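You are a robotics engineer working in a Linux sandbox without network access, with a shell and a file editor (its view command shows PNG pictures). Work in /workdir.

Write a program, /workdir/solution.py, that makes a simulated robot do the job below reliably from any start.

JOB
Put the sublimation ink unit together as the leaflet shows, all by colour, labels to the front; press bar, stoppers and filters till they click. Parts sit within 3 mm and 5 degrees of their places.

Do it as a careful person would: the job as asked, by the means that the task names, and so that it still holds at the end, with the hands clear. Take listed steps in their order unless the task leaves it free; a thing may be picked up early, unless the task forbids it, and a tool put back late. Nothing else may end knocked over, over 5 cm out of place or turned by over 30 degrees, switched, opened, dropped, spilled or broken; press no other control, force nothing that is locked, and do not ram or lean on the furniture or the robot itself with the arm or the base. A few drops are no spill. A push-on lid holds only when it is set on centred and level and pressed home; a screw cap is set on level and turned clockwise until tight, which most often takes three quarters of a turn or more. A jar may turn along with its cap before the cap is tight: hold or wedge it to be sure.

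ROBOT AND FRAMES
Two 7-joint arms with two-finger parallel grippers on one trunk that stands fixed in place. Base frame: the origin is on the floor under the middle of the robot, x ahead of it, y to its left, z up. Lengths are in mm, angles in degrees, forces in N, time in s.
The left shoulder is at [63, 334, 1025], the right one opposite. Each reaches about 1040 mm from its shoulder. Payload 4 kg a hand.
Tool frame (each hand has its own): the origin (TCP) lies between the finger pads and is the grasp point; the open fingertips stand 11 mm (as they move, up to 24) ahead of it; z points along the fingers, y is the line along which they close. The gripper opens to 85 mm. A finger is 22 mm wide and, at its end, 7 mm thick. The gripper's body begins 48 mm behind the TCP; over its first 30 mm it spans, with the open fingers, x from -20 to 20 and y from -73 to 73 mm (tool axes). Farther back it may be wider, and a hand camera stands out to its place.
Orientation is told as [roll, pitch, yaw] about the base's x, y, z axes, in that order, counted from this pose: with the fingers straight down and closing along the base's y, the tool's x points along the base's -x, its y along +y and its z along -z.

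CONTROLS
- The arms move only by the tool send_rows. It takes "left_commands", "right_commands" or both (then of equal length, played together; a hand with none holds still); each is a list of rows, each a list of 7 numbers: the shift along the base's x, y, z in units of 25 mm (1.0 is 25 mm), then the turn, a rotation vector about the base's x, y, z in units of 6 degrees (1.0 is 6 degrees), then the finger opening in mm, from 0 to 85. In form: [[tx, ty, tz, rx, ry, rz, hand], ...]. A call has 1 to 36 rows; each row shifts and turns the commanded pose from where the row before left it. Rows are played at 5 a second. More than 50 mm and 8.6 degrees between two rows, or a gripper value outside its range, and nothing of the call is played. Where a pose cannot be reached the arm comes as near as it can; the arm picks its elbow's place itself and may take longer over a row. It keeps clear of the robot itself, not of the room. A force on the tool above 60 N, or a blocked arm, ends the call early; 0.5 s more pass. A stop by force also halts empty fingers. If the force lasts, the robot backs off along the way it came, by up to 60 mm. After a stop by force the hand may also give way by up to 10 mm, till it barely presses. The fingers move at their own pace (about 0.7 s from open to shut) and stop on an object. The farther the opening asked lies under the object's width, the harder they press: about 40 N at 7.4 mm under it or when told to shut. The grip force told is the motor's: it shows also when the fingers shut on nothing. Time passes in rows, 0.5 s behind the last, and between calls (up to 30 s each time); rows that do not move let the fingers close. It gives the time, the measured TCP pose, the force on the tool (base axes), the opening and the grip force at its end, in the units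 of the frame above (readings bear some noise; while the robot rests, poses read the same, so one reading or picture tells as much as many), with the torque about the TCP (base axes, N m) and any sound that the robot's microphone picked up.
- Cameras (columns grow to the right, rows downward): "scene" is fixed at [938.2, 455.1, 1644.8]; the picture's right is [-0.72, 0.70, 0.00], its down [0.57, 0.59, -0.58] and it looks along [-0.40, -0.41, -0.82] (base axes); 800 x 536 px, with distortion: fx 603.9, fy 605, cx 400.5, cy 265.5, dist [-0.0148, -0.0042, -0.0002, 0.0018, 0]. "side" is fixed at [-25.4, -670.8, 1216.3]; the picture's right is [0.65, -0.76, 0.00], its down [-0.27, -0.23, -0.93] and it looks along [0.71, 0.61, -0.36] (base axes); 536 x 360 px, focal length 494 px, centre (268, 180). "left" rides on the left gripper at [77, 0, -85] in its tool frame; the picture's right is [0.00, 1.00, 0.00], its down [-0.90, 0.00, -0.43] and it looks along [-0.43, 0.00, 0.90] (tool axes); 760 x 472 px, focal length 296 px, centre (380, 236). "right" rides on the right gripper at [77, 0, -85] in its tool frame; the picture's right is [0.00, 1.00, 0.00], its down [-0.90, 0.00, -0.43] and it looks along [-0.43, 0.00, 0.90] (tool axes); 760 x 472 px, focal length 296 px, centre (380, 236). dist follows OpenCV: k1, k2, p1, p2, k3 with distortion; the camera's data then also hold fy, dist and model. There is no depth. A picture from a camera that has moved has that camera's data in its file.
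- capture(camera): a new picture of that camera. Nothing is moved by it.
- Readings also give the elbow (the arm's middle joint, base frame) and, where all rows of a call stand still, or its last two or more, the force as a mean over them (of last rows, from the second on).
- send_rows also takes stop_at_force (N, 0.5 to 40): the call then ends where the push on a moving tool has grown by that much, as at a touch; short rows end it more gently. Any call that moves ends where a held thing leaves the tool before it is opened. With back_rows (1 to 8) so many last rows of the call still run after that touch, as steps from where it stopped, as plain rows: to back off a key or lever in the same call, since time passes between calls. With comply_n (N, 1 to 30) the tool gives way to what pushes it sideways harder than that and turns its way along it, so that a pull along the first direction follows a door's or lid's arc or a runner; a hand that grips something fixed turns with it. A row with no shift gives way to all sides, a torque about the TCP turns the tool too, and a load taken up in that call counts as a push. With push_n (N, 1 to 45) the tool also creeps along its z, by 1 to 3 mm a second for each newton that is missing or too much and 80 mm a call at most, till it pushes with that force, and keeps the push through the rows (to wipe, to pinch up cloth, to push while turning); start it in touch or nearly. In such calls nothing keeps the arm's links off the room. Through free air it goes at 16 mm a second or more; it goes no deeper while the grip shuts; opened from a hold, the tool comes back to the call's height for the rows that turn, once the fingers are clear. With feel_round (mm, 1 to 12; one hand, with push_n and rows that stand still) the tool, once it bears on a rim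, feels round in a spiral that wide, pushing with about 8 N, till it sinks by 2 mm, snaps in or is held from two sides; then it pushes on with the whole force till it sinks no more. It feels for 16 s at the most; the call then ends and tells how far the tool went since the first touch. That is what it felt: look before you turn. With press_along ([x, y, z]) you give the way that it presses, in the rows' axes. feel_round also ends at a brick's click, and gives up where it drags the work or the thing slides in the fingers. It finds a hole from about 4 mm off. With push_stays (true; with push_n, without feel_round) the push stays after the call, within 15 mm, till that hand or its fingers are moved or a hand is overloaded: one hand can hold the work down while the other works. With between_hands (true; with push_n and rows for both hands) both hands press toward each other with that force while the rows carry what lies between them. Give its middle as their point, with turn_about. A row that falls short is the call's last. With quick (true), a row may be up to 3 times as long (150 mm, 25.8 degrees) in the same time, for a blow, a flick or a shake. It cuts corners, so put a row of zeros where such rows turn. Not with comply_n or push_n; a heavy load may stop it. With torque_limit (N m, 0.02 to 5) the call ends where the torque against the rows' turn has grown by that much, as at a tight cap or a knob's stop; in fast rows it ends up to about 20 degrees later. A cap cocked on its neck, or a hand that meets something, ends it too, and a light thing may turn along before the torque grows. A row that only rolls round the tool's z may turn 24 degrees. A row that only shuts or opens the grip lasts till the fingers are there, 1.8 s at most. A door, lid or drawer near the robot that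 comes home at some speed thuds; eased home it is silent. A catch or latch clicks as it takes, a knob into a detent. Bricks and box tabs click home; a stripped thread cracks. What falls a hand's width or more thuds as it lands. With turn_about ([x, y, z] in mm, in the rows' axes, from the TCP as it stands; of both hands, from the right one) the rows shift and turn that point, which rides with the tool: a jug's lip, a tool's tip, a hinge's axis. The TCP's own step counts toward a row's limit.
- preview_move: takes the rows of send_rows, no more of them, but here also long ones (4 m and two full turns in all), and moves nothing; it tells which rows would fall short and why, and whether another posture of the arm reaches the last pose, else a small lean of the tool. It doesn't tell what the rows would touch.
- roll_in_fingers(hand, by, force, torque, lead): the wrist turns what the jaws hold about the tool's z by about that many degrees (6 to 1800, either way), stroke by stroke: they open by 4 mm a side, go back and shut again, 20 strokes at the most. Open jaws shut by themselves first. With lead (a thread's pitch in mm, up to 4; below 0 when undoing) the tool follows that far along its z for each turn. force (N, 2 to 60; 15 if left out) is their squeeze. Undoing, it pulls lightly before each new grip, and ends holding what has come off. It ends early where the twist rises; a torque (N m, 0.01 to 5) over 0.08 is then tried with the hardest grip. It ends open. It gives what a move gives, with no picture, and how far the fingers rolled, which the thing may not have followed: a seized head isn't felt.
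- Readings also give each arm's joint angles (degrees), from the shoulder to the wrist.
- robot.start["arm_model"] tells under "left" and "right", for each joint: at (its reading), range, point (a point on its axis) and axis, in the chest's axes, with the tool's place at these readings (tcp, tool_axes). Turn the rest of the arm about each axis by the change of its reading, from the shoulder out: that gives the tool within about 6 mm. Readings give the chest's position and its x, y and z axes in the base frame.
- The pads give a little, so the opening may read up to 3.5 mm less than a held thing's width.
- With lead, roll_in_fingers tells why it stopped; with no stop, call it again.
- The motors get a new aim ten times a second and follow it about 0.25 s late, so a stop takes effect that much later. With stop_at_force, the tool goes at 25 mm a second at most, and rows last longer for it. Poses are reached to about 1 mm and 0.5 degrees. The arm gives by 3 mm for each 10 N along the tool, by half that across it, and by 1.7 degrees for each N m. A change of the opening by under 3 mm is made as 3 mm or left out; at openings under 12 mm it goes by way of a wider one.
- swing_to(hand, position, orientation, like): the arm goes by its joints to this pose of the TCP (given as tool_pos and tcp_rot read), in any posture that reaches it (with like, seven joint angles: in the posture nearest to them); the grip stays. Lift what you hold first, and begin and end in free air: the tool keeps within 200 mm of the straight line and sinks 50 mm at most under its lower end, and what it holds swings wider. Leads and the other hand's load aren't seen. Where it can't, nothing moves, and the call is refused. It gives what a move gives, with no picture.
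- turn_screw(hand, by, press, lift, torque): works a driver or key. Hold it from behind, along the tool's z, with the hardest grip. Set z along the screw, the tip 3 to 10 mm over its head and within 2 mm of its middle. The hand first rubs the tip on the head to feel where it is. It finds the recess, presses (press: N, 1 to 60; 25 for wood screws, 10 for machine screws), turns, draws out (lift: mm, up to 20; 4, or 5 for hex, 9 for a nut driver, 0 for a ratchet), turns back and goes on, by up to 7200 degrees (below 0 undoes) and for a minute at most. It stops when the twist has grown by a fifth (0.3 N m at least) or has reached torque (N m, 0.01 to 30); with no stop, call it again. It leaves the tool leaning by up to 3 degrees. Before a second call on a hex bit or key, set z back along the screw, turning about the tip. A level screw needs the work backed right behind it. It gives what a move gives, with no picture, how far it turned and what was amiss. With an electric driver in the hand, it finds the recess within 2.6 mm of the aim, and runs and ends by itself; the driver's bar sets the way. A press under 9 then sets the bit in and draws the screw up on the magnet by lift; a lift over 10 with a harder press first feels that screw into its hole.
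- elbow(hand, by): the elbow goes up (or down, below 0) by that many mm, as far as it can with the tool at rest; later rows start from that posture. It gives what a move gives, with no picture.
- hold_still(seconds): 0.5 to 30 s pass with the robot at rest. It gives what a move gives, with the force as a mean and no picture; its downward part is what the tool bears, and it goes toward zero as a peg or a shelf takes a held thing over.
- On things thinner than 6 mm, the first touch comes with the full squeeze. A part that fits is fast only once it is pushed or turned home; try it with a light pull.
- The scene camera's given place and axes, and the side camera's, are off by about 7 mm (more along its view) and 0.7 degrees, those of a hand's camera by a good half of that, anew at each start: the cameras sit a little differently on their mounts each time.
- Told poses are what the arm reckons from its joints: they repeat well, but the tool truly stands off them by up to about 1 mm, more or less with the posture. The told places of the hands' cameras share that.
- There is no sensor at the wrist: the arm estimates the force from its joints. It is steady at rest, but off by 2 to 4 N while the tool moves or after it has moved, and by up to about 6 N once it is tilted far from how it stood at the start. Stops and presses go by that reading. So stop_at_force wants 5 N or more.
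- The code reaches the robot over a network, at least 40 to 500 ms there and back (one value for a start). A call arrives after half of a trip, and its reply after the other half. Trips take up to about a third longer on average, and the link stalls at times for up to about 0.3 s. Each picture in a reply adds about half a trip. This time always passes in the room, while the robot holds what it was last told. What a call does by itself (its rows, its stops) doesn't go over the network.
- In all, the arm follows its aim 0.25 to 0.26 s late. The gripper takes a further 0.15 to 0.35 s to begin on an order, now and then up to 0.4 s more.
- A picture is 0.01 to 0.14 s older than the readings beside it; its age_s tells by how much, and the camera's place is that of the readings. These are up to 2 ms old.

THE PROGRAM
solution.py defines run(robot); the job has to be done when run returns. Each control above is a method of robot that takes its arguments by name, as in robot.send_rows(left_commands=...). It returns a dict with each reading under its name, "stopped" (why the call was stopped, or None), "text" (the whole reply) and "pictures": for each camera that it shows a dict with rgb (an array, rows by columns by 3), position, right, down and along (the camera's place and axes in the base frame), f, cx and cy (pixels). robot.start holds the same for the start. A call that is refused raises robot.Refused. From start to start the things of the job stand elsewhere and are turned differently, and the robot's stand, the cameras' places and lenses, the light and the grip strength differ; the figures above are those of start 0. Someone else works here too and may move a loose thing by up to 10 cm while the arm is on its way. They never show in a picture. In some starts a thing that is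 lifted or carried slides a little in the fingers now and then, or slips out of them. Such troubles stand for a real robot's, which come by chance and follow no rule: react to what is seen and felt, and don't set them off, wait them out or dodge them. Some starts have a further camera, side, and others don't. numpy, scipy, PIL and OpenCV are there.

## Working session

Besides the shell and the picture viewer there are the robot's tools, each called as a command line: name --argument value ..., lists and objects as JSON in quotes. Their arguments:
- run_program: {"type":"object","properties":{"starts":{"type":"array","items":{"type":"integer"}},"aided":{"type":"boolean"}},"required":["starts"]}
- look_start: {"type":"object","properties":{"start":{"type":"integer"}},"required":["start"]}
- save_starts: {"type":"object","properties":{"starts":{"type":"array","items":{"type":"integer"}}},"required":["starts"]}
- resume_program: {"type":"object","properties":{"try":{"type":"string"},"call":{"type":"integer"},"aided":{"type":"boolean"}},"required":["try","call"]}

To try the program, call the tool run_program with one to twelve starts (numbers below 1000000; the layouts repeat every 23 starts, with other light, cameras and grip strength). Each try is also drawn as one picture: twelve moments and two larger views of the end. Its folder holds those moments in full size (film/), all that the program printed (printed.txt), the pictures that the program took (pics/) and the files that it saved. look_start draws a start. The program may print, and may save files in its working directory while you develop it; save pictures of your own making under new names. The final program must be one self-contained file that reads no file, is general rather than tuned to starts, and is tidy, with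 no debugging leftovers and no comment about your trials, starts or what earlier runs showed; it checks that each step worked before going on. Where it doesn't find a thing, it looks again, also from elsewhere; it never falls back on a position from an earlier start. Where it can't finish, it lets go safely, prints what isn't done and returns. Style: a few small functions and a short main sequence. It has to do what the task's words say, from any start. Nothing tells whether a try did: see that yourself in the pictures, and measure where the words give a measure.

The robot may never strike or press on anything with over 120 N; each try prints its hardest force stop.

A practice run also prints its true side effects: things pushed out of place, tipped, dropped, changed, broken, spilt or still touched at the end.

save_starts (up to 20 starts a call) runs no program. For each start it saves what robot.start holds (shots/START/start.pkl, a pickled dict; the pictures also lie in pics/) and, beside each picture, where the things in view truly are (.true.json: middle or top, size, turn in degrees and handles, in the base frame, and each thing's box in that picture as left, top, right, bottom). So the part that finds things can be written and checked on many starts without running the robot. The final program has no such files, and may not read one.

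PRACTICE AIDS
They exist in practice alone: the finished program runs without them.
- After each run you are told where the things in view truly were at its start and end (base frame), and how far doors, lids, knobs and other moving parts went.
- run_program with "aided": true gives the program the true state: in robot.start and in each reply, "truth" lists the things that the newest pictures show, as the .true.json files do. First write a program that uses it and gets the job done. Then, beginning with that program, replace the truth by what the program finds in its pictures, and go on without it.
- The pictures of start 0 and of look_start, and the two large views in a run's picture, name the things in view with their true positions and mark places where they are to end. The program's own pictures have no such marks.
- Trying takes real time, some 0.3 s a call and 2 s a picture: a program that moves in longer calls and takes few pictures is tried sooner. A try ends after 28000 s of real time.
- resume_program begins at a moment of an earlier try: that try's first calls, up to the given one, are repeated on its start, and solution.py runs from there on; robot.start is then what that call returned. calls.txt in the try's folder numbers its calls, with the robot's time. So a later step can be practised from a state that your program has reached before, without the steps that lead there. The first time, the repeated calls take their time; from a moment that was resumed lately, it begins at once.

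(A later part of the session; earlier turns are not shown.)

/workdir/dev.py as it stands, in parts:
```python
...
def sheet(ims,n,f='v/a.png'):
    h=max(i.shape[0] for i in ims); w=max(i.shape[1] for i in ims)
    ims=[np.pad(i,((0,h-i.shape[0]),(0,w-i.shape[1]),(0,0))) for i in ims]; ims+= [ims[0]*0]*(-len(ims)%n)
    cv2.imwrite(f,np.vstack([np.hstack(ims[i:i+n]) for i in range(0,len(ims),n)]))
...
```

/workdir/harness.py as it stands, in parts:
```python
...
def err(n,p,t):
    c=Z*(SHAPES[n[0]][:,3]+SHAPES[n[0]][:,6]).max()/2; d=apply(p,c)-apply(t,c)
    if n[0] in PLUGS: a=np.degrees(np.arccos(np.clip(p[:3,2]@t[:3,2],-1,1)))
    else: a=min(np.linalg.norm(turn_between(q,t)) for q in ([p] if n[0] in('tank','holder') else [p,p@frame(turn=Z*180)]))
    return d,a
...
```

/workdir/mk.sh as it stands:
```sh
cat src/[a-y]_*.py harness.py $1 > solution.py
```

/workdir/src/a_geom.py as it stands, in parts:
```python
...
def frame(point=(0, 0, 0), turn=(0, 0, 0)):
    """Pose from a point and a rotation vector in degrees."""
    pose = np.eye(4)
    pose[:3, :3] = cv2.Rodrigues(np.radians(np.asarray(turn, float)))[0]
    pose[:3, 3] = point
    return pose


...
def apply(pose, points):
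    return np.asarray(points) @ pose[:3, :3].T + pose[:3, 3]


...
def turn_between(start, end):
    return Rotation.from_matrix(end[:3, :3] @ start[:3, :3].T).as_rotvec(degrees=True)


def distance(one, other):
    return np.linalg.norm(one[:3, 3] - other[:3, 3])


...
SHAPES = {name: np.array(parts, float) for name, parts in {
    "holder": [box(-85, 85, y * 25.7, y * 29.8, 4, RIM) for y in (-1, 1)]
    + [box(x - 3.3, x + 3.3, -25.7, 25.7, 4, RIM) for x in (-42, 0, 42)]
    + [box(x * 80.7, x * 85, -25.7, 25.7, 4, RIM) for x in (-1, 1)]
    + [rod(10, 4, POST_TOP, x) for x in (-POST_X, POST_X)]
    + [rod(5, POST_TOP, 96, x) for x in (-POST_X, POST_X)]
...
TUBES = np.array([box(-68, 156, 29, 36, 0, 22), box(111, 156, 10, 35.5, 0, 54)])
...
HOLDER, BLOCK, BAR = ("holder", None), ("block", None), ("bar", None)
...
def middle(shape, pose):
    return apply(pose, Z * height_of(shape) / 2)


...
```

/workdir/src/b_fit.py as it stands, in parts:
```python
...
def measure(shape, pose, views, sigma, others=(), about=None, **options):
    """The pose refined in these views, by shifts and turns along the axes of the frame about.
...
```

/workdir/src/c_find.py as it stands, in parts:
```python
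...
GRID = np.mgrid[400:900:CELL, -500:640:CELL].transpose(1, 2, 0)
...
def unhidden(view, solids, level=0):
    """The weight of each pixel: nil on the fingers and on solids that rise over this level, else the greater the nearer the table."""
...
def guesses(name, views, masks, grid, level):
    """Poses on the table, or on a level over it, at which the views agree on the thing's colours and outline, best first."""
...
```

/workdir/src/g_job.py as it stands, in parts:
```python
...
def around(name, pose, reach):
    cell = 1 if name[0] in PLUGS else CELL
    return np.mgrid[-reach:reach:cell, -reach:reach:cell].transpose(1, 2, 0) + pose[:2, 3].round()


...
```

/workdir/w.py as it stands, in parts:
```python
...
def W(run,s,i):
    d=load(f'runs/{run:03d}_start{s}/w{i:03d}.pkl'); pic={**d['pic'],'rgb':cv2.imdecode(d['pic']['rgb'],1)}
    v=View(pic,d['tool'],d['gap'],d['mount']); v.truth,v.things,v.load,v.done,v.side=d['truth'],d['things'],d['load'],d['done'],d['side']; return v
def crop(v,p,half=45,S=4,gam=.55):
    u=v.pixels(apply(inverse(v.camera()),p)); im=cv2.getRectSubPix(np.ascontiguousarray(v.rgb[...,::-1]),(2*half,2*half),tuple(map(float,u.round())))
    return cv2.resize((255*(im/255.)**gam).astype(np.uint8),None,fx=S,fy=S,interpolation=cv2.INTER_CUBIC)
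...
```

```bash
cd /workdir && cat src/g_job.py harness.py; cat dev.py w.py lg.sh
```

```text
# ---------------------------------------------------------------- looking about

HIGH_EYES = [(x, y, 1190) for x, y in ((540, 300), (720, 300), (720, 100), (540, 100), (540, -280), (720, -280), (720, -80), (540, -80))]
LOW_EYES = [(x, y, 1000) for x, y in ((540, -170), (700, -150), (700, 0), (540, -20), (540, 130), (710, 150), (710, 300), (540, 280))]
SURE = {"holder": .25, "block": .25, "tank": .2, "bar": .25, "stopper": .2, "filter": .2}  # the least rating to believe


def vantage(bench, hand, eye, focus):
    """The tool pose that brings the camera nearest to eye with ease, and its cost."""
    shifts = spots([0, -40, -80], [0, -40, 40, -80, 80], [0, 30, 60, 100, 150])
    poses = np.array([hand.facing(eye + shift, np.clip((eye[0] + shift[0] - focus) / 8, 0, 15)) for shift in shifts])
    costs = awkwardness(bench, hand, poses, hand_balls(85)) * 2 + np.linalg.norm(shifts, axis=1) / 30
    return poses[costs.argmin()], costs.min()


def look_round(bench, eyes, hands, focus=600):
    """Views from these places, all by the one of the hands that suits them best; focus is the x of interest."""
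    hands = [hand for hand in hands if not hand.load] or [hand for hand in bench.hands if not hand.load]
    stops = {hand: [vantage(bench, hand, eye, focus) for eye in eyes] for hand in hands}
    hand = min(hands, key=lambda hand: sum(min(cost, 50) for _, cost in stops[hand]) - hand.outward * (eyes[:, 1].mean() - 40) / 50)
    views = []
    for index, (pose, cost) in enumerate(stops[hand]):
        hand.opening = 40.0 if index % 2 and not hand.mount.any() else 85.0
        if cost < 20:
            with contextlib.suppress(NoWay):
                travel(bench, hand, pose)
                views.append(hand.look())
    return views


def look_at(bench, name, pose):
    """Views of a thing from close by and from different sides."""
    centre = middle(SHAPES[name[0]], pose)
    eyes = [(20, -115, 190), (-100, 0, 190), (20, 115, 190)] if name[0] in PLUGS else [(-45, -55, 260), (25, 0, 260), (-45, 55, 260)]
    return look_round(bench, RANDOM.normal(centre + eyes, [8, 8, 0]), bench.hands, centre[0])


def survey(bench, troubles):
    """Look over the whole table; note where the things that are still loose seem to be."""
    (left, right), jitter = bench.hands, 25 * bool(troubles)
    high = [look_round(bench, RANDOM.normal(eyes, [jitter, jitter, 0]), [hand]) for eyes, hand in ((HIGH_EYES[:4], left), (HIGH_EYES[4:], right))]
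    fresh = not left.mount.any()
    for hand, views in zip(bench.hands, high * fresh):
        views.append(hand.first_view)
        hand.mount[:] = camera_mount(views)
    views = [view for views in high for view in views[:4]]
    loose = [name for name in [HOLDER, BLOCK, BAR, *TANKS, *itertools.product(PLUGS[::-1], COLOURS)]
             if name not in bench.done + [hand.name() for hand in bench.hands]]
    bench.things = {name: pose for name, pose in bench.things.items() if name not in loose[1:]}
    spot(bench, [name for name in loose if name[0] not in PLUGS], views)
    if HOLDER not in bench.things:
        raise Trouble("the holder was not found")
    for own in high * fresh:
        adjust(own, [(SHAPES[name[0]], pose) for name, pose in bench.things.items() if name != BAR])
    bench.chart(views)
    for eyes, hand in ((LOW_EYES[:4], right), (LOW_EYES[4:], left)):
        views += look_round(bench, RANDOM.normal(eyes, [jitter, jitter, 0]), [hand])
    spot(bench, [name for name in loose if name[0] in PLUGS], views)
    bench.chart(views[:8])


def spot(bench, names, views):
    for name in names:
        found = find(name, views, bench.others(name, *bench.done * (name == HOLDER)))
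        bench.leads[name] = [pose for _, pose in found[:4]]
        if found and found[0][0] > SURE[name[0]] * .6:
            bench.place(name, found[0][1])
        report('spot', name, found)  #D


def around(name, pose, reach):
    cell = 1 if name[0] in PLUGS else CELL
    return np.mgrid[-reach:reach:cell, -reach:reach:cell].transpose(1, 2, 0) + pose[:2, 3].round()


def haunts(bench, name):
    """Where to look for a thing, as (pose at the level it would rest on, reach): where it was or seemed
    to be, and for a plug that may have fallen, the tops of the block and the unit."""
    leads = [bench.things[name]] * (name in bench.things)
    leads += [lead for lead in bench.leads.pop(name, []) if all(distance(lead, other) > 60 for other in leads)]
    places = [(frame([*lead[:2, 3], TABLE]), 130 if name[0] in PLUGS else 230) for lead in leads[:3]]
    if name[0] in PLUGS and name in bench.handled:
        places += [(bench.things[base] @ frame(point), reach) for base, point, reach in LEDGES if base in bench.things]
    return places


def inspect(bench, name):
    """Make sure of a thing's pose from close by."""
    for place, reach in haunts(bench, name):
        views, level = look_at(bench, name, place), place[2, 3] - TABLE
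        found = find(name, views, bench.others(name), around(name, place, reach), level) if views else []
        report('inspect', name, found)  #D
        if found and found[0][0] > (.3 if level else SURE[name[0]]):
            bench.place(name, found[0][1])
            return
    raise Trouble(f"the {title(name)} was not found")


def sighting(bench, name, pose, view):
    """The thing's pose as found in one view, or None if it is not about at this pose.
    The holder is found together with the tanks that stand in it."""
    spin = 0 if name[0] in PLUGS and pose[2, 2] > .9 else 2
    tanks = [tank for tank in TANKS if name == HOLDER and tank in bench.done]
    shape = np.vstack([SHAPES[name[0]]] + [SHAPES["tank"] + [0, POCKET_X[colour], 0, FLOOR, 0, 0, 0] for _, colour in tanks])
    found, score = locate(shape, pose, view, (2, 2, 1.2, 0, 0, spin), bench.others(name, *tanks) + bench.loads())
    report('sighting', name, [(score, found)], pose)  #D
    return found if score > (.25 if name == ("stopper", "black") else .35) else None


def confirm(bench, hand, name, view):
    """A thing's pose as this hand sees it; it has to be about where it was. The arm's own error
    shows as a change of height, which counts for this hand only."""
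    pose = sighting(bench, name, bench.things[name], view)
    if pose is None:
        raise Trouble(f"the {title(name)} is not where it was")
    bench.place(name, raised(pose, bench.things[name][2, 3] - pose[2, 3]))
    return pose


def in_place(bench, name, views):
    """Whether one of the views shows the part in its place."""
    seat = bench.seat(name)
    poses = (sighting(bench, name, seat, view) for view in views)
    return any(pose is not None and distance(pose, seat) < 4.5 for pose in poses)


def check_hold(bench, hand, view):
    """Measure how the load sits in the fingers. A plug is too small to tell its distance."""
    name, hold = hand.load
    sigma = (1.8, 1, .7, .5, 2, .5) if name[0] in PLUGS else (2.5, 1, 2.5, .5, 3, .5)
    pose, score = locate(SHAPES[name[0]], hand.pose @ hold, view, sigma, bench.others(name), hand.pose @ frame(turn=Y * -38))
    report('hold', name, [(score, pose)], hand.pose @ hold)  #D
    if score < (.25 if name[0] in PLUGS else .4):
        raise Trouble("it has shifted in the fingers")
    hand.load = name, inverse(hand.pose) @ pose


# ---------------------------------------------------------------- taking and putting

ENTRY = {"tank": RIM - FLOOR, "bar": 9, "stopper": STEM, "filter": STEM}  # how far each part goes in


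def title(name):
    return " ".join(filter(None, name[::-1]))


def take(bench, name, plan):
    hand, spin = plan.hand, inverse(bench.things[name]) @ plan.pick
    hand.opening = float(plan.width + plan.slack)
    travel(bench, hand, raised(plan.pick @ plan.grip, HOVER))
    pick = confirm(bench, hand, name, hand.look()) @ spin
    tool = pick @ plan.grip
    hand.move(raised(tool, 30))
    for _ in range(2):
        if hand.pose[2, 3] > tool[2, 3] + 2.5:
            hand.move(tool, stop_at_force=8)
    if hand.pose[2, 3] > tool[2, 3] + 3.5:
        raise Trouble("the fingers met something")
    hold = inverse(plan.grip)
    hold[[0, 2], 3] = (inverse(hand.pose) @ pick)[[0, 2], 3]
    hand.grip(plan.width - 9)
    if not -3.5 < hand.gap - plan.width < 2:
        raise Trouble("the fingers did not close on it")
    hand.load = name, hold
    bench.handled.append(name)
    hand.move(raised(hand.aim, HOVER))


def line_up(bench, hand, base, target, entry):
    """Bring the load over a target that goes with the thing base, looking at both on the way down.
    Returns the tool pose that sets it there."""
    within = inverse(bench.things[base]) @ target
    travel(bench, hand, raised(target @ inverse(hand.load[1]), entry + (66 if hand.name() in TANKS else 35)))
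    for height in (entry + 8, entry + 3):
        view = hand.look()
        check_hold(bench, hand, view)
        tool = confirm(bench, hand, base, view) @ within @ inverse(hand.load[1])
        hand.move(raised(tool, height))
    return tool


def sink(hand, tool, slack):
    """Lower the load till it is in; where it lands on a rim, feel round for the hole."""
    for _ in range(2):
        hand.move(raised(tool, -1), step=10, stop_at_force=8)
        log('   sunk to %.1f' % (hand.pose[2, 3] - tool[2, 3]), hand.force)  #D
        if hand.pose[2, 3] < tool[2, 3] + slack:
            return
    found = hand.play([hand.aim] * 2, push_n=12, feel_round=5, press_along=[0, 0, -1])
    log('   felt to %.1f' % (hand.pose[2, 3] - tool[2, 3]), (hand.pose - tool)[:2, 3], found)  #D
    hand.aim = hand.pose
    if hand.pose[2, 3] > tool[2, 3] + slack + 4 * ("sank" in (found or "")):
        raise Trouble("it did not go in")


def press(hand, force, give):
    """Press straight down, a little harder each time, till it clicks. Gives up at that force, or
    when the tool has sunk by more than give. Returns the greatest force."""
    start, clicks, most = hand.pose[2, 3], hand.clicks, 0
    for _ in range(20):
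        hand.play([raised(hand.aim, -2.5)] * 2)
        log('   press z %.1f aim %.1f' % (hand.pose[2, 3] - start, hand.aim[2, 3] - start), hand.force, hand.reply.get('heard'))  #D
        most = max(most, hand.force[2])
        if hand.clicks > clicks or most > force or hand.pose[2, 3] < start - give:
            break
    hand.move(hand.pose)
    return most


def let_go(hand, slack):
    hand.move(hand.pose)
    hand.load = None
    hand.grip(max(hand.gap + slack, 13))
    hand.move(raised(hand.aim, HOVER))


def push_home(bench, name):
    """Press on a part from above with the shut fingertips; tells whether it clicked."""
    hand, tool = plan_push(bench, name)
    hand.opening, clicks = 0.0, hand.clicks
    travel(bench, hand, raised(tool, 30))
    hand.move(raised(tool, -8), step=5, stop_at_force=8)
    log('   push', hand.side, 'tilt %.0f touch %.1f' % (np.degrees(np.arccos(-tool[2, 2])), hand.pose[2, 3] - tool[2, 3]))  #D
    if hand.clicks == clicks and hand.reply["stopped"]:
        press(hand, 45, 6)
    hand.move(raised(hand.aim, 30))
    return hand.clicks > clicks


def put(bench, hand, target):
    """Bring the load to its place and press it home."""
    kind, colour = name = hand.name()
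    early = target[2, 3] - bench.seat(name)[2, 3]
    tool = line_up(bench, hand, ("tank", colour) if kind in PLUGS else HOLDER, target, ENTRY[kind] - early)
    clicks = hand.clicks
    sink(hand, tool, 4 if kind == "tank" else ENTRY[kind] - 2)
    if kind != "tank" and hand.clicks == clicks:
        if press(hand, 35, 2.5 + np.clip(hand.pose[2, 3] - tool[2, 3], 1, 4)) < 6 and hand.clicks == clicks:
            raise Trouble("it met nothing")
    let_go(hand, 5)
    bench.things[name] = bench.seat(name)
    clicked = kind != "tank" and hand.clicks > clicks
    if not (clicked or in_place(bench, name, [hand.look()]) or in_place(bench, name, look_at(bench, name, bench.seat(name)))):
        raise Trouble("it is not in its place")
    bench.done.append(name)
    if kind != "tank" and not clicked:
        bench.unclicked.append(name)


def stand_in_block(bench, hand, target):
    name, within = hand.name(), inverse(bench.things[BLOCK]) @ raised(target, -DROP)
    sink(hand, line_up(bench, hand, BLOCK, bench.things[BLOCK] @ within, STEM), DROP + 1)
    let_go(hand, 12)
    bench.things[name] = bench.things[BLOCK] @ within


def set_down(bench, hand, target):
    """Lower the load by feel till it rests on the table, and let go."""
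    name, tool = hand.name(), target @ inverse(hand.load[1])
    tool = raised(tool, TABLE - lowest(tool[None], hand.bulk())[0])
    travel(bench, hand, raised(tool, 35))
    hand.move(raised(tool, -6), step=3, stop_at_force=6)
    let_go(hand, 12)
    bench.things[name] = target


def shift(bench, name, troubles, final):
    """One move of a part: to its place, or to a spot on the way there."""
    plan = plan_move(bench, name, troubles, final)
    log(title(name), 'plan', plan.hand.side, 'cost %.1f' % plan.cost, plan.width, plan.slack, 'lean %.0f tilt %.0f>%.0f' % tuple(np.degrees(np.arccos(-(p @ plan.grip)[2, 2])) for p in (np.eye(4), plan.pick, plan.target)), 'final' if plan.final else plan.target[:3, 3], 't %.0f' % max(h.reply['clock'] for h in bench.hands))  #D
    take(bench, name, plan)
    if plan.final:
        put(bench, plan.hand, plan.target)
    elif name[0] in PLUGS and plan.target[2, 2] > .9:
        stand_in_block(bench, plan.hand, plan.target)
    else:
        set_down(bench, plan.hand, plan.target)


def empty_hands(bench):
    for hand in bench.hands:
        if hand.load:
            set_down(bench, hand, plan_drop(bench, hand))


def back_off(bench, name):
    """Rise out of trouble. What was in hand may now lie under it."""
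    for hand in bench.hands:
        if not hand.parked:
            bench.leads.setdefault(name, []).append(hand.pose)
            hand.move(hand.pose)
            if not hand.load:
                hand.grip(hand.gap + 6)
            hand.move(overhead(bench, hand, hand.aim, hand.bulk(), None))


def install(bench, name, final, troubles):
    """Bring a part to its place, or if not final, only to an open spot."""
    if troubles:
        back_off(bench, name)
        if troubles % 2 == 0 or bench.loads():
            survey(bench, troubles)
    empty_hands(bench)
    inspect(bench, name)
    for _ in range(5):
        shift(bench, name, troubles, final)
        if name in bench.done or not final:
            return
    raise Trouble("it could not be turned the right way")


def make_click(bench, name, troubles):
    if troubles:
        back_off(bench, name)
    if not push_home(bench, name):
        raise Trouble("it did not click")
    bench.unclicked.remove(name)


def persist(step, bench, *arguments, tries=3):
    """Try a step till it goes without trouble; tells whether it did."""
    for troubles in range(tries):
        try:
            step(bench, *arguments, troubles)
            return True
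        except (Trouble, bench.hands[0].robot.Refused) as trouble:
            print(f"{title(arguments[0]) if arguments else step.__name__}: {trouble}")
            log('TROUBLE', title(arguments[0]) if arguments else '', trouble)  #D
    return False


def assemble(bench):
    for name in ORDER[5:]:
        if name in bench.things and hemmed_in(bench, name):
            persist(install, bench, name, False)
    for name in ORDER:
        if not persist(install, bench, name, True, tries=8):
            return
        if name in bench.unclicked:
            persist(make_click, bench, name)
    persist(review, bench, tries=2)


def review(bench, troubles):
    """Look the finished unit over; only the parts that are seen in their places count as done."""
    views = look_at(bench, HOLDER, bench.things[HOLDER])
    bench.done = [name for name in bench.done if in_place(bench, name, views)]


def withdraw(bench, troubles):
    """Set down what is still in hand and move both hands clear."""
    empty_hands(bench)
    for hand in bench.hands:
        park(bench, hand)


def run(robot):
    bench = Bench([Hand(robot, side) for side in ("left", "right")])
    dev_start(bench)  #D
    if persist(survey, bench):
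        assemble(bench)
    persist(withdraw, bench)
    missing = [name for name in ORDER if name not in bench.done or name in bench.unclicked]
    print("Not done: " + ", ".join(map(title, missing)) if missing else "The unit is assembled.")


# development harness: truth as detector
import pickle, sys, time

np.set_printoptions(suppress=True, linewidth=170, precision=1)
KINDS = {"ink tank holder": "holder", "retaining bar": "bar", "plug block": "block", "leaflet": "leaflet"}
SHAPES["leaflet"] = np.array([box(-210, 210, -97, 97, 0, 265)], float)
def true_pose(t):
    n = t['name']; w = n.split()
    name = (KINDS[n], None) if n in KINDS else ({"tank": "tank", "stopper": "stopper", "filter": "filter"}[w[-1]], w[0])
    R = frame(t['centre'], Z * t['yaw']); kind = name[0]
    if kind in PLUGS: R = R @ frame(turn=-t['tilt'] * Y)
    elif t['tilt'] > 3: R = R @ frame(turn=t['tilt'] * X)
    return name, R @ frame([-32 * (kind == 'holder'), 0, -t['size'][2] / 2])
def truths(reply):
    T = reply.get('truth') or []
    if isinstance(T, dict): T = T.get('things', [])
    return dict(true_pose(t) for t in T if t['name'] in KINDS or t['name'].split()[-1] in ('tank', 'stopper', 'filter'))
def show(T): return f"{T[:3,3]} yaw {np.degrees(np.arctan2(T[1,0],T[0,0])):.1f} z {np.round(T[:3,2],2).tolist()}"

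DEBUG=False
class DEV: log=None; n=0; truth={}; last={}
def log(*a):
    if DEV.log: print(*a,file=DEV.log,flush=True)
def dev_start(bench): DEV.log=open('log.txt','w'); DEV.moves=open('moves.txt','w'); DEV.truth=truths(bench.hands[0].robot.start); DEV.bench=bench
def dev_look(hand):
    rep=hand.robot.capture(camera=hand.side); pic=rep['pictures'][hand.side]; v=View(pic,hand.pose,hand.gap,hand.mount)
    DEV.last=truths(rep); DEV.truth.update(DEV.last); b=DEV.bench
    pickle.dump(dict(pic={**pic,'rgb':cv2.imencode('.png',pic['rgb'])[1]},tool=hand.pose,gap=hand.gap,mount=hand.mount.copy(),truth=dict(DEV.truth),side=hand.side,things=dict(b.things),load=hand.load,done=list(b.done)),open('w%03d.pkl'%DEV.n,'wb')); DEV.n+=1; return v
def state(hand):
    r=hand.reply; extra={k:v for k,v in r.items() if not any(k.endswith(e) for e in('tool_pos','tcp_rot','contact_force','torque','finger_gap','finger_force','angles','elbow','mean force','z of')) and k not in('text','pictures','truth','clock','chest position','chest axes') and v}
    if DEV.log: print(f"w{DEV.n} {hand.side[0]} t {r['clock']} p {hand.pose[:3,3]} aim-p {(hand.aim-hand.pose)[:3,3]} F {hand.force} gap {hand.gap} ff {r[hand.side+'_finger_force']} q {np.round(hand.joints).astype(int).tolist()}",extra or '',file=DEV.moves,flush=True)
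def err(n,p,t):
    c=Z*(SHAPES[n[0]][:,3]+SHAPES[n[0]][:,6]).max()/2; d=apply(p,c)-apply(t,c)
    if n[0] in PLUGS: a=np.degrees(np.arccos(np.clip(p[:3,2]@t[:3,2],-1,1)))
    else: a=min(np.linalg.norm(turn_between(q,t)) for q in ([p] if n[0] in('tank','holder') else [p,p@frame(turn=Z*180)]))
    return d,a
def report(tag,name,found,before=None):
    t=DEV.truth.get(name); s=f'  w{DEV.n-1} {tag} {title(name)}'
    for i,(r,p) in enumerate(found[:3]):
        s+=' | %.2f'%r
        if t is not None: d,a=err(name,p,t); s+=' err %s %.1f'%(d,a) if i==0 else ' (%.0f %.0f)'%(np.linalg.norm(d),a)
        elif i==0: s+=' '+show(p)
        if before is not None: d,a=err(name,p,before); s+=' moved %s %.1f'%(d,a)
    log(s)
import pickle,glob,sys,time
exec(''.join(open(f).read() for f in sorted(glob.glob('/workdir/src/[a-y]_*.py'))))
np.set_printoptions(suppress=True,linewidth=170,precision=2)
def load(f): return pickle.load(open(f,'rb'))
def oldview(f,m):
    d=load(f); T=np.eye(4); T[:3,:3]=d['R']; T[:3,3]=d['p']; v=View(d['pic'],T,d['gap'],m); v.truth=d['truth']; return v
def draw(view,items,S=3,crop=True,gam=.7,size=None,step=1.5):
    im=cv2.resize((255*(view.rgb[...,::-1]/255.)**gam).astype(np.uint8),None,fx=S,fy=S,interpolation=cv2.INTER_CUBIC); A=[]
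    for shape,pose in items:
        P=inverse(view.camera())@pose; pts,_=outline(shape,inverse(P)[:3,3],step); uv=(view.pixels(apply(P,pts))+.5)*S-.5; A.append(uv)
        for u in uv:
            if abs(u).max()<1e4: cv2.circle(im,(int(u[0]*16),int(u[1]*16)),10,(0,255,0),-1,cv2.LINE_AA,4)
    if size:
        c=(A[0].min(0)+A[0].max(0))/2; return cv2.getRectSubPix(im,size,(float(round(c[0])),float(round(c[1]))))
    return im
def sheet(ims,n,f='v/a.png'):
    h=max(i.shape[0] for i in ims); w=max(i.shape[1] for i in ims)
    ims=[np.pad(i,((0,h-i.shape[0]),(0,w-i.shape[1]),(0,0))) for i in ims]; ims+= [ims[0]*0]*(-len(ims)%n)
    cv2.imwrite(f,np.vstack([np.hstack(ims[i:i+n]) for i in range(0,len(ims),n)]))
def yawof(T): return np.degrees(np.arctan2(T[1,0],T[0,0]))
def lying(c,yaw,L):
    d=np.array([np.cos(np.radians(yaw)),np.sin(np.radians(yaw)),0]); return frame(np.array(c)+d*L/2,Z*yaw)@frame(turn=-90*Y)
exec(open('/workdir/harness.py').read())
import json,types
def start_truth(s):
    T={}
    for f in glob.glob(f'/workdir/shots/{s}/pics/*.true.json'):
        for t in json.load(open(f))['things']:
            n,p=true_pose(t); T[n]=p
    return T
def fake(s): return types.SimpleNamespace(start=load(f'/workdir/shots/{s}/start.pkl'))
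def survey(s,true_mount=True):
    import os
    D=load(sorted(glob.glob(f'/workdir/runs/*_start{s}/survey.pkl'))[0]); V=[]; T={}
    for d in D:
        v=View(d['pic'],d['tool'],d['gap'],np.zeros(6)); v.side=d['side']; V.append(v); T.update(truths(d))
    f=f'/workdir/v/mount{s}.pkl'
    if not os.path.exists(f):
        M={}
        for side in('left','right'):
            sights=[(v,SHAPES[n[0]],lambda c,v=v,n=n: inverse(v.camera(c))@T[n],[(gripper(v.gap),inverse(v.camera())@v.tool)]) for v in V if v.side==side for n in T if n[0] in('holder','block','tank')]
            M[side]=fit(sights,[4,4,4,.5,.5,.5],(10,8,5,3,2,2),4),0
        pickle.dump(M,open(f,'wb'))
    M=load(f)
    for v in V:
        v.true_mount,v.share=M[v.side]
        if true_mount: v.mount=v.true_mount
    return V,T
from dev import *
import dev
def W(run,s,i):
    d=load(f'runs/{run:03d}_start{s}/w{i:03d}.pkl'); pic={**d['pic'],'rgb':cv2.imdecode(d['pic']['rgb'],1)}
    v=View(pic,d['tool'],d['gap'],d['mount']); v.truth,v.things,v.load,v.done,v.side=d['truth'],d['things'],d['load'],d['done'],d['side']; return v
def crop(v,p,half=45,S=4,gam=.55):
    u=v.pixels(apply(inverse(v.camera()),p)); im=cv2.getRectSubPix(np.ascontiguousarray(v.rgb[...,::-1]),(2*half,2*half),tuple(map(float,u.round())))
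    return cv2.resize((255*(im/255.)**gam).astype(np.uint8),None,fx=S,fy=S,interpolation=cv2.INTER_CUBIC)
def bench_at(run,s,i):
    r=fake(s%23); b=Bench([Hand(r,side) for side in('left','right')]); v=W(run,s,i); b.things=dict(v.things); b.done=list(v.done)
    vs=[W(run,s,k) for k in range(8)]; mounts={}
    for k in range(8,16): u=W(run,s,k); mounts[u.side]=u.mount
    for u in vs: u.mount=mounts[u.side]
    t=b.things; b.things=dict(W(run,s,17).things); b.chart(vs); b.things=t
    return b
# compact log: lg.sh RUN START [from-pattern]
awk '/press z/{n++; last=$0; next} {if(n){print last " (x" n ")"; n=0} print}' runs/$1_start$2/log.txt | grep -v -E "spot|aim error|detour" | sed -E 's/ +/ /g; s/\[ /[/g; s/ \]/]/g' | cut -c1-${W:-150}
```

```bash
cd /workdir && sh mk.sh && cat x_black.py && for s in 92 94 96 97 98 100 101 103 107 113; do echo == $s; grep -E "black stopper|LOOK|TROUBLE" runs/019_start$s/log.txt | sed -E 's/ +/ /g; s/\[ /[/g' | cut -c1-150; done
```

```text
def run(robot):
    bench = Bench([Hand(robot, side) for side in ("left", "right")])
    dev_start(bench)
    persist(survey, bench)
    n=('stopper','black')
    for k in range(2):
        p=DEV.truth[n]; views=look_at(bench,n,frame([*p[:2,3],TABLE])); log('LOOK',DEV.n-len(views),DEV.n)
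        report('inspect',n,find(n,views,bench.others(n),around(n,p,130)))
== 92
 w15 spot black stopper | 0.17 err [3.6 50.7 0. ] 128.1 | 0.15 (51 22) | 0.14 (7 175)
LOOK 16 19
 w18 inspect black stopper | 0.23 err [4.5 -5.3 0. ] 175.6 | 0.20 (0 1) | 0.09 (8 141)
LOOK 19 22
 w21 inspect black stopper | 0.27 err [4.6 -5.1 0. ] 177.6 | 0.25 (0 2) | 0.15 (169 1)
== 94
 w15 spot black stopper | 0.24 err [-0.3 0.5 0. ] 0.2 | 0.12 (8 6) | 0.11 (6 101)
LOOK 16 19
 w18 inspect black stopper | 0.27 err [0.1 0.6 0. ] 2.1 | 0.19 (7 178) | 0.17 (5 93)
LOOK 19 22
 w21 inspect black stopper | 0.28 err [-0.1 0.6 0. ] 0.1 | 0.20 (7 179) | 0.12 (5 83)
== 96
 w15 spot black stopper | 0.12 err [-3.7 -4.2 0. ] 82.9 | 0.12 (457 90) | 0.09 (346 90)
LOOK 16 19
 w18 inspect black stopper | 0.26 err [-1.7 -1.4 0. ] 0.1 | 0.24 (8 180) | 0.15 (6 87)
LOOK 19 22
 w21 inspect black stopper | 0.29 err [-1.6 -1. 0. ] 1.1 | 0.27 (8 178) | 0.16 (8 86)
== 97
 w15 spot black stopper | 0.19 err [-0.5 0.2 -0. ] 4.3 | 0.17 (5 82) | 0.11 (499 90)
LOOK 16 19
 w18 inspect black stopper | 0.21 err [-0.8 0.9 0. ] 1.1 | 0.15 (8 180) | 0.15 (5 90)
LOOK 19 22
 w21 inspect black stopper | 0.24 err [-0.1 6.1 0. ] 92.1 | 0.23 (1 2) | 0.20 (7 91)
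== 98
 w15 spot black stopper | 0.28 err [-0.1 -0.7 0. ] 1.2 | 0.24 (5 90) | 0.21 (5 80)
LOOK 16 19
 w18 inspect black stopper | 0.37 err [-0.2 -0.7 0. ] 1.3 | 0.23 (7 179) | 0.18 (6 83)
LOOK 19 22
 w21 inspect black stopper | 0.30 err [-0.5 -0.8 0. ] 1.5 | 0.18 (5 93) | 0.17 (5 83)
== 100
 w15 spot black stopper | 0.30 err [-0.6 -0.2 0. ] 1.5 | 0.19 (6 92) | 0.18 (4 91)
LOOK 16 19
 w18 inspect black stopper | 0.26 err [-0.3 -0.3 0. ] 3.3 | 0.17 (7 177) | 0.16 (6 96)
LOOK 19 22
 w21 inspect black stopper | 0.28 err [-0.3 0.2 0. ] 0.5 | 0.19 (7 179) | 0.10 (123 85)
== 101
 w15 spot black stopper | 0.18 err [135.4 565.1 7.9] 90.0 | 0.17 (1 2) | 0.16 (571 90)
LOOK 16 19
 w18 inspect black stopper | 0.21 err [1. -1. 0.] 1.9 | 0.15 (6 179) | 0.12 (3 76)
LOOK 19 22
 w21 inspect black stopper | 0.17 err [-1.1 4.8 0. ] 93.3 | 0.14 (6 178) | 0.11 (6 77)
== 103
 w15 spot black stopper | 0.12 err [6.4 0.3 -0. ] 167.7 | 0.12 (247 90) | 0.11 (6 173)
LOOK 16 19
 w18 inspect black stopper | 0.20 err [-0.6 0. 0. ] 0.8 | 0.14 (7 180) | 0.12 (23 90)
LOOK 19 22
 w21 inspect black stopper | 0.21 err [-0.4 -0.5 0. ] 0.5 | 0.15 (7 180) | 0.11 (4 90)
== 107
 w15 spot black stopper | 0.13 err [-59. -195.4 7.9] 90.0 | 0.12 (312 7) | 0.08 (196 55)
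LOOK 16 19
 w18 inspect black stopper | 0.24 err [0.8 0.1 0. ] 2.2 | 0.08 (101 90) | 0.05 (125 0)
LOOK 19 22
 w21 inspect black stopper | 0.26 err [0.7 0.1 0. ] 3.0 | 0.12 (3 167) | 0.09 (91 90)
== 113
 w15 spot black stopper | 0.25 err [-2.2 -0.3 0. ] 1.1 | 0.15 (2 88) | 0.12 (2 89)
LOOK 16 19
 w18 inspect black stopper | 0.33 err [-2.2 -1.2 0. ] 0.0 | 0.25 (6 179) | 0.14 (4 79)
LOOK 19 22
 w21 inspect black stopper | 0.33 err [-2. -1.1 0. ] 0.2 | 0.26 (6 180) | 0.13 (6 104)
```

```bash
cd /workdir && for s in 92 94 96 97 98 100 101 103 107 113; do echo == $s $(grep -E "spot" runs/019_start$s/log.txt | grep -v "black stopper" | python3 -c "
import sys,re
for l in sys.stdin:
    m=re.match(r'\s*w\d+ spot (.*?)( \| ([\d.]+) err \[(.*?)\] ([\d.]+).*)?$',l)
    n=''.join(w[0] if i==0 and len(m[1].split())>1 else w[:2] for i,w in enumerate(m[1].split()))
    if not m[2]: print(n,'NONE',end='; '); continue
    import math
    d=math.hypot(*map(float,m[4].split())); bad=d>4 or float(m[5])>10
    print(n,m[3],('BAD %.0f %s'%(d,m[5]) if bad else ''),end='; ')
"); done
```

```text
== 92 ho 0.69 ; bl 0.61 ; ba 0.64 ; cta 0.57 ; mta 0.61 ; yta 0.65 ; bta 0.39 ; cfi 0.41 ; mfi 0.28 ; yfi 0.26 ; bfi 0.13 BAD 282 157.1; cst 0.39 ; mst 0.44 ; yst 0.36 ;
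== 94 ho 0.72 ; bl 0.67 ; ba 0.79 ; cta 0.71 ; mta 0.56 ; yta 0.69 ; bta 0.57 ; cfi 0.45 ; mfi 0.44 ; yfi 0.33 ; bfi 0.35 ; cst 0.46 ; mst 0.34 ; yst 0.37 ;
== 96 ho 0.68 ; bl 0.70 ; ba 0.81 ; cta 0.70 ; mta 0.66 ; yta 0.66 ; bta 0.52 ; cfi 0.17 BAD 62 90.0; mfi 0.48 ; yfi 0.39 ; bfi 0.35 ; cst 0.07 BAD 64 90.0; mst 0.49 ; yst 0.35 ;
== 97 ho 0.76 ; bl 0.68 ; ba 0.81 ; cta 0.71 ; mta 0.67 ; yta 0.68 ; bta 0.49 ; cfi 0.46 ; mfi 0.38 ; yfi 0.34 ; bfi 0.48 ; cst 0.39 ; mst 0.28 ; yst 0.47 ;
== 98 ho 0.57 ; bl 0.51 ; ba 0.74 ; cta 0.65 ; mta 0.52 ; yta 0.62 ; bta 0.43 ; cfi 0.42 ; mfi 0.33 ; yfi 0.46 ; bfi 0.35 BAD 1 19.0; cst 0.68 ; mst 0.44 ; yst 0.48 ;
== 100 ho 0.68 ; bl 0.63 ; ba 0.69 ; cta 0.58 ; mta 0.61 ; yta 0.61 ; bta 0.40 ; cfi 0.42 ; mfi 0.44 ; yfi 0.48 ; bfi 0.40 ; cst 0.52 ; mst 0.41 ; yst 0.36 ;
== 101 ho 0.62 ; bl 0.50 ; ba 0.66 ; cta 0.56 ; mta 0.67 ; yta 0.62 ; bta 0.46 ; cfi 0.45 ; mfi 0.31 ; yfi 0.40 ; bfi 0.38 ; cst 0.47 ; mst 0.32 ; yst 0.31 ;
== 103 ho 0.73 ; bl 0.72 ; ba 0.81 ; cta 0.60 ; mta 0.51 ; yta 0.62 ; bta 0.51 ; cfi 0.34 ; mfi 0.46 ; yfi 0.48 ; bfi 0.46 ; cst 0.50 ; mst 0.42 ; yst 0.43 ;
== 107 ho 0.52 ; bl 0.41 ; ba 0.49 ; cta 0.51 ; mta 0.29 ; yta 0.58 ; bta 0.35 ; cfi 0.41 ; mfi 0.33 ; yfi 0.34 ; bfi 0.11 BAD 391 2.9; cst 0.54 ; mst 0.41 ; yst 0.45 ;
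== 113 ho 0.73 BAD 4 0.2; bl 0.65 ; ba 0.78 ; cta 0.57 ; mta 0.54 ; yta 0.46 ; bta 0.41 ; cfi 0.48 ; mfi 0.44 ; yfi 0.31 BAD 2 90.0; bfi 0.49 ; cst 0.70 ; mst 0.40 ; yst 0.42 ;
```

```bash
cd /workdir && export OMP_NUM_THREADS=1 OPENBLAS_NUM_THREADS=1 && cat > k20.py <<'E'
from w import *
ims=[]
n=('stopper','black')
for s in (92,94,96,97,98,100,101,103,107,113):
    for i in range(16,22):
        v=W(19,s,i); ims.append(crop(v,middle(SHAPES['stopper'],v.truth[n]),24,3,.5))
sheet(ims,12)
E
python3 k20.py
```

```text
(no output)
```

View /workdir/v/a.png

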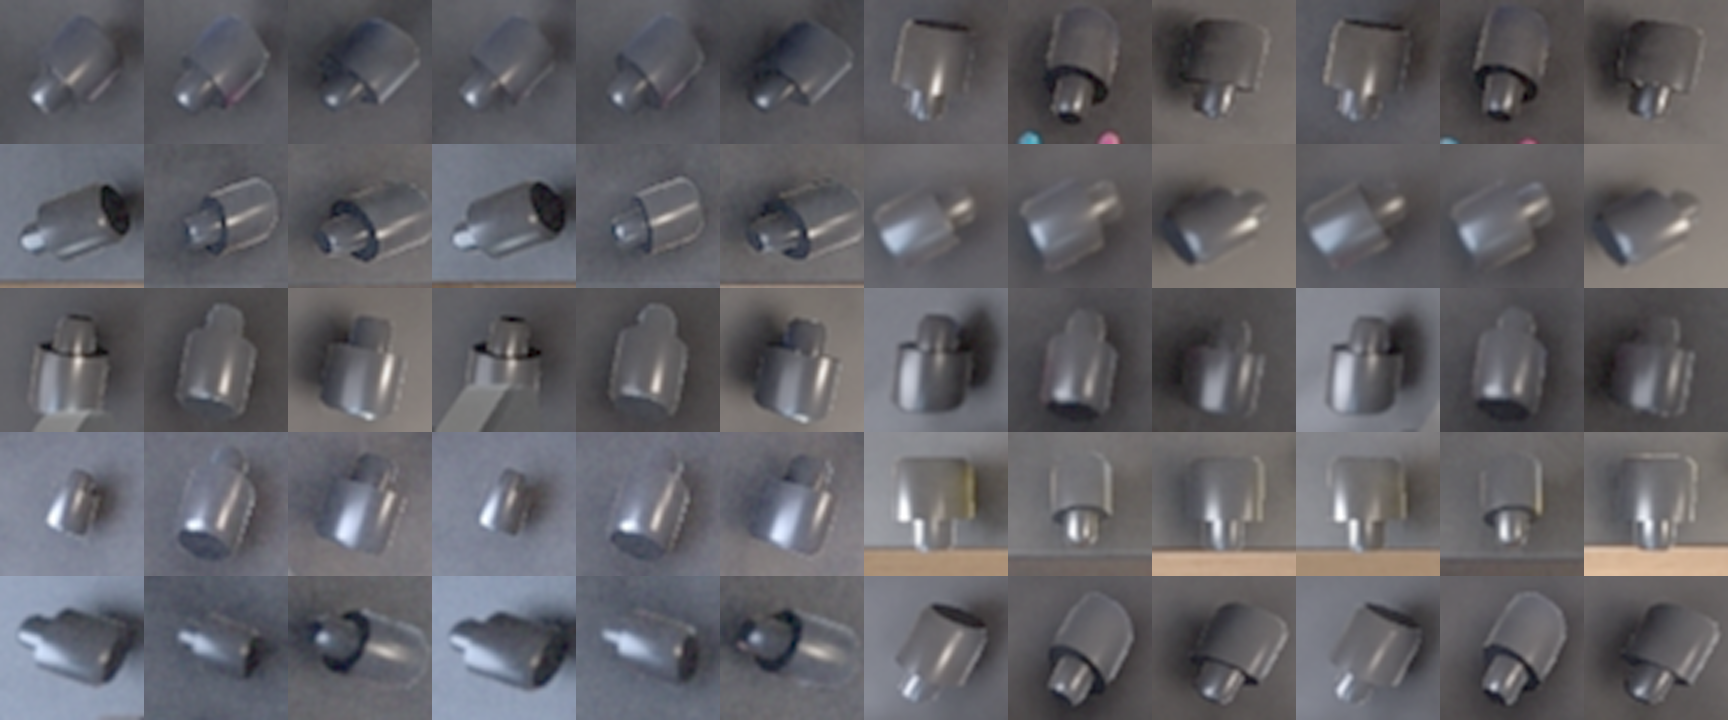

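```bash
cd /workdir && export OMP_NUM_THREADS=1 OPENBLAS_NUM_THREADS=1 && cat > k21.py <<'E'
# collect candidate poses for the black stopper
from w import *
n=('stopper','black'); out=[]
SETS=[(19,s,ids) for s in (92,94,96,97,98,100,101,103,107,113) for ids in (range(16,19),range(19,22),range(16))]
SETS+=[(18,70,range(72,75)),(18,70,range(101,104)),(17,47,range(68,71))]
part=int(sys.argv[1])
for run,s,ids in SETS[part::2]:
    vs=[W(run,s,i) for i in ids]; last=W(run,s,max(ids[-1],16)); t=last.truth[n]
    if len(vs)>3:
        mounts={u.side:u.mount for u in vs[8:]}
        for u in vs: u.mount=mounts[u.side]
    others=[(SHAPES[k[0]],p) for k,p in last.things.items() if k!=n]+[(TUBES,last.things[HOLDER])]
    grid=GRID if len(vs)>3 else around(n,t,130)
    masks=[unhidden(v,others) for v in vs]
    ranked=guesses(n,vs,masks,grid,0); tried=[]
    for sc,g in ranked:
        if len(tried)>9: break
        if all(distance(g,p)>8 or np.linalg.norm(turn_between(g,p))>25 for p in tried): tried.append(g)
    c=apply(t,Z*13.4)
    tried+=[frame(c,Z*a)@frame(-c)@t for a in (0,90,180,270)]
    C=[]
    for g in tried:
        near=sorted(vs,key=lambda v:distance(v.told,g))[:4]
        p=measure(SHAPES['stopper'],g,near,(3,3,0,0,0,10),others,reaches=(4,3,2,2)); C.append(p)
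    out.append((run,s,ids,t,others,C))
    print(run,s,ids,t[2,2].round(2),[ '%.0f/%.0f'%(np.linalg.norm(err(n,p,t)[0]),err(n,p,t)[1]) for p in C],flush=True)
pickle.dump(out,open(f'v/black{part}.pkl','wb'))
E
(python3 k21.py 0 > v/o0.txt &  python3 k21.py 1 > v/o1.txt; wait); cat v/o0.txt v/o1.txt | tr -d "'," | cut -c1-170
```

```text
19 92 range(16 19) 0.0 [0/1 0/27 7/176 79/22 8/141 164/91 86/122 0/40 4/85 5/134 0/2 5/90 7/178 5/89]
19 92 range(0 16) 0.0 [403/90 2/125 7/175 51/128 51/22 1/46 5/28 4/88 7/149 5/13 1/2 5/90 7/179 6/85]
19 94 range(19 22) 0.0 [1/0 5/83 7/179 6/108 123/90 127/90 5/91 5/109 7/1 4/71 1/0 5/90 7/179 5/91]
19 96 range(16 19) 0.0 [2/0 137/90 8/180 6/87 102/90 121/90 21/179 95/62 12/25 15/97 2/0 6/86 8/179 4/98]
19 96 range(0 16) 0.0 [346/90 457/90 6/83 177/84 4/60 99/53 99/24 81/75 76/162 6/95 2/4 6/86 7/179 4/95]
19 97 range(19 22) 0.0 [6/92 7/91 1/2 3/178 3/63 5/58 6/134 9/173 4/29 14/135 1/2 6/87 8/178 6/92]
19 98 range(16 19) 0.0 [1/1 5/75 6/83 6/96 7/179 4/5 5/104 3/31 2/168 8/166 1/1 5/87 7/180 6/91]
19 98 range(0 16) 0.0 [5/90 5/80 7/179 1/1 6/108 6/98 5/29 8/150 8/166 284/90 1/1 5/90 7/179 6/88]
19 100 range(19 22) 0.0 [0/1 7/179 5/97 1/101 123/85 6/69 122/120 130/19 3/134 123/158 0/0 5/88 7/180 6/92]
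19 101 range(16 19) 0.0 [5/108 4/75 1/2 6/179 3/76 4/102 0/172 98/90 8/153 2/23 1/0 4/91 6/179 4/90]
19 101 range(0 16) 0.0 [4/90 4/95 581/90 1/2 571/90 6/180 2/28 6/87 2/117 5/120 1/1 4/92 6/178 5/96]
19 103 range(19 22) 0.0 [1/0 20/90 125/90 7/180 4/90 5/90 5/94 15/88 8/174 18/78 1/0 4/90 7/180 5/90]
19 107 range(16 19) 0.0 [106/21 123/90 121/157 101/90 125/0 1/2 10/168 129/28 1/31 109/110 1/2 4/95 7/179 5/86]
19 107 range(0 16) 0.0 [196/55 204/90 312/7 139/90 202/49 193/90 238/71 201/5 7/72 238/161 1/3 4/94 7/178 5/87]
19 113 range(19 22) 0.0 [2/0 6/104 6/180 133/90 7/76 139/26 5/78 8/169 3/143 3/32 2/0 6/90 6/180 4/84]
18 70 range(72 75) 0.0 [4/105 5/91 2/9 7/180 3/133 3/143 1/71 5/31 4/38 5/118 1/0 4/87 7/179 5/92]
17 47 range(68 71) 0.0 [1/1 7/88 5/90 90/90 7/65 137/144 5/118 7/180 5/32 5/142 1/2 5/91 7/178 4/89]
19 92 range(19 22) 0.0 [1/24 0/2 7/178 165/86 169/1 7/130 6/75 167/92 6/103 161/176 0/2 5/93 7/179 6/83]
19 94 range(16 19) 0.0 [1/2 5/93 123/90 128/90 6/92 7/178 5/108 6/6 151/169 4/71 1/2 5/91 7/178 5/90]
19 94 range(0 16) 0.0 [1/0 334/90 8/6 6/101 239/76 385/90 504/90 244/78 3/75 6/87 0/1 6/87 7/179 5/93]
19 96 range(19 22) 0.0 [2/1 8/86 138/90 8/178 113/90 102/90 6/98 100/73 7/121 15/103 2/2 6/85 8/179 5/94]
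19 97 range(16 19) 0.0 [5/90 4/73 8/180 3/63 1/1 10/148 104/110 4/155 6/122 111/63 1/3 6/87 8/179 6/94]
19 97 range(0 16) 0.0 [416/90 5/82 1/4 499/90 350/90 5/147 305/80 2/165 4/41 305/119 1/4 5/88 7/171 6/91]
19 98 range(19 22) 0.0 [5/93 1/1 5/102 5/83 8/176 8/177 9/115 4/42 3/67 8/128 1/2 5/87 8/179 6/91]
19 100 range(16 19) 0.0 [4/79 0/3 3/107 6/96 7/177 114/169 5/113 131/23 123/123 5/72 0/3 6/89 7/178 5/91]
19 100 range(0 16) 0.0 [6/92 8/178 1/2 2/62 4/91 244/90 330/90 4/125 2/158 3/35 1/1 4/91 8/180 5/92]
19 101 range(19 22) 0.0 [6/77 5/93 6/178 5/111 3/98 98/90 1/1 3/79 4/23 89/90 1/0 4/90 6/180 4/89]
19 103 range(16 19) 0.0 [23/90 1/1 124/90 7/180 17/73 4/91 4/94 26/159 4/22 17/100 1/0 4/91 7/180 5/89]
19 103 range(0 16) 0.0 [247/90 141/90 413/3 6/168 297/5 6/173 415/80 5/134 411/20 303/88 1/4 5/91 7/179 4/87]
19 107 range(19 22) 0.0 [91/90 98/159 1/3 3/167 10/158 14/130 6/97 138/10 7/101 16/107 1/1 4/94 7/178 5/89]
19 113 range(16 19) 0.0 [2/0 5/88 6/179 135/90 4/79 7/118 8/168 5/101 131/137 138/36 2/2 5/92 6/179 4/83]
19 113 range(0 16) 0.0 [2/1 2/88 2/89 11/171 7/144 343/90 356/90 10/105 293/90 2/2 2/1 5/93 6/180 4/93]
18 70 range(101 104) 0.0 [7/171 0/6 4/80 8/138 4/103 3/142 8/109 2/61 9/44 11/113 1/1 5/87 7/178 5/92]
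```

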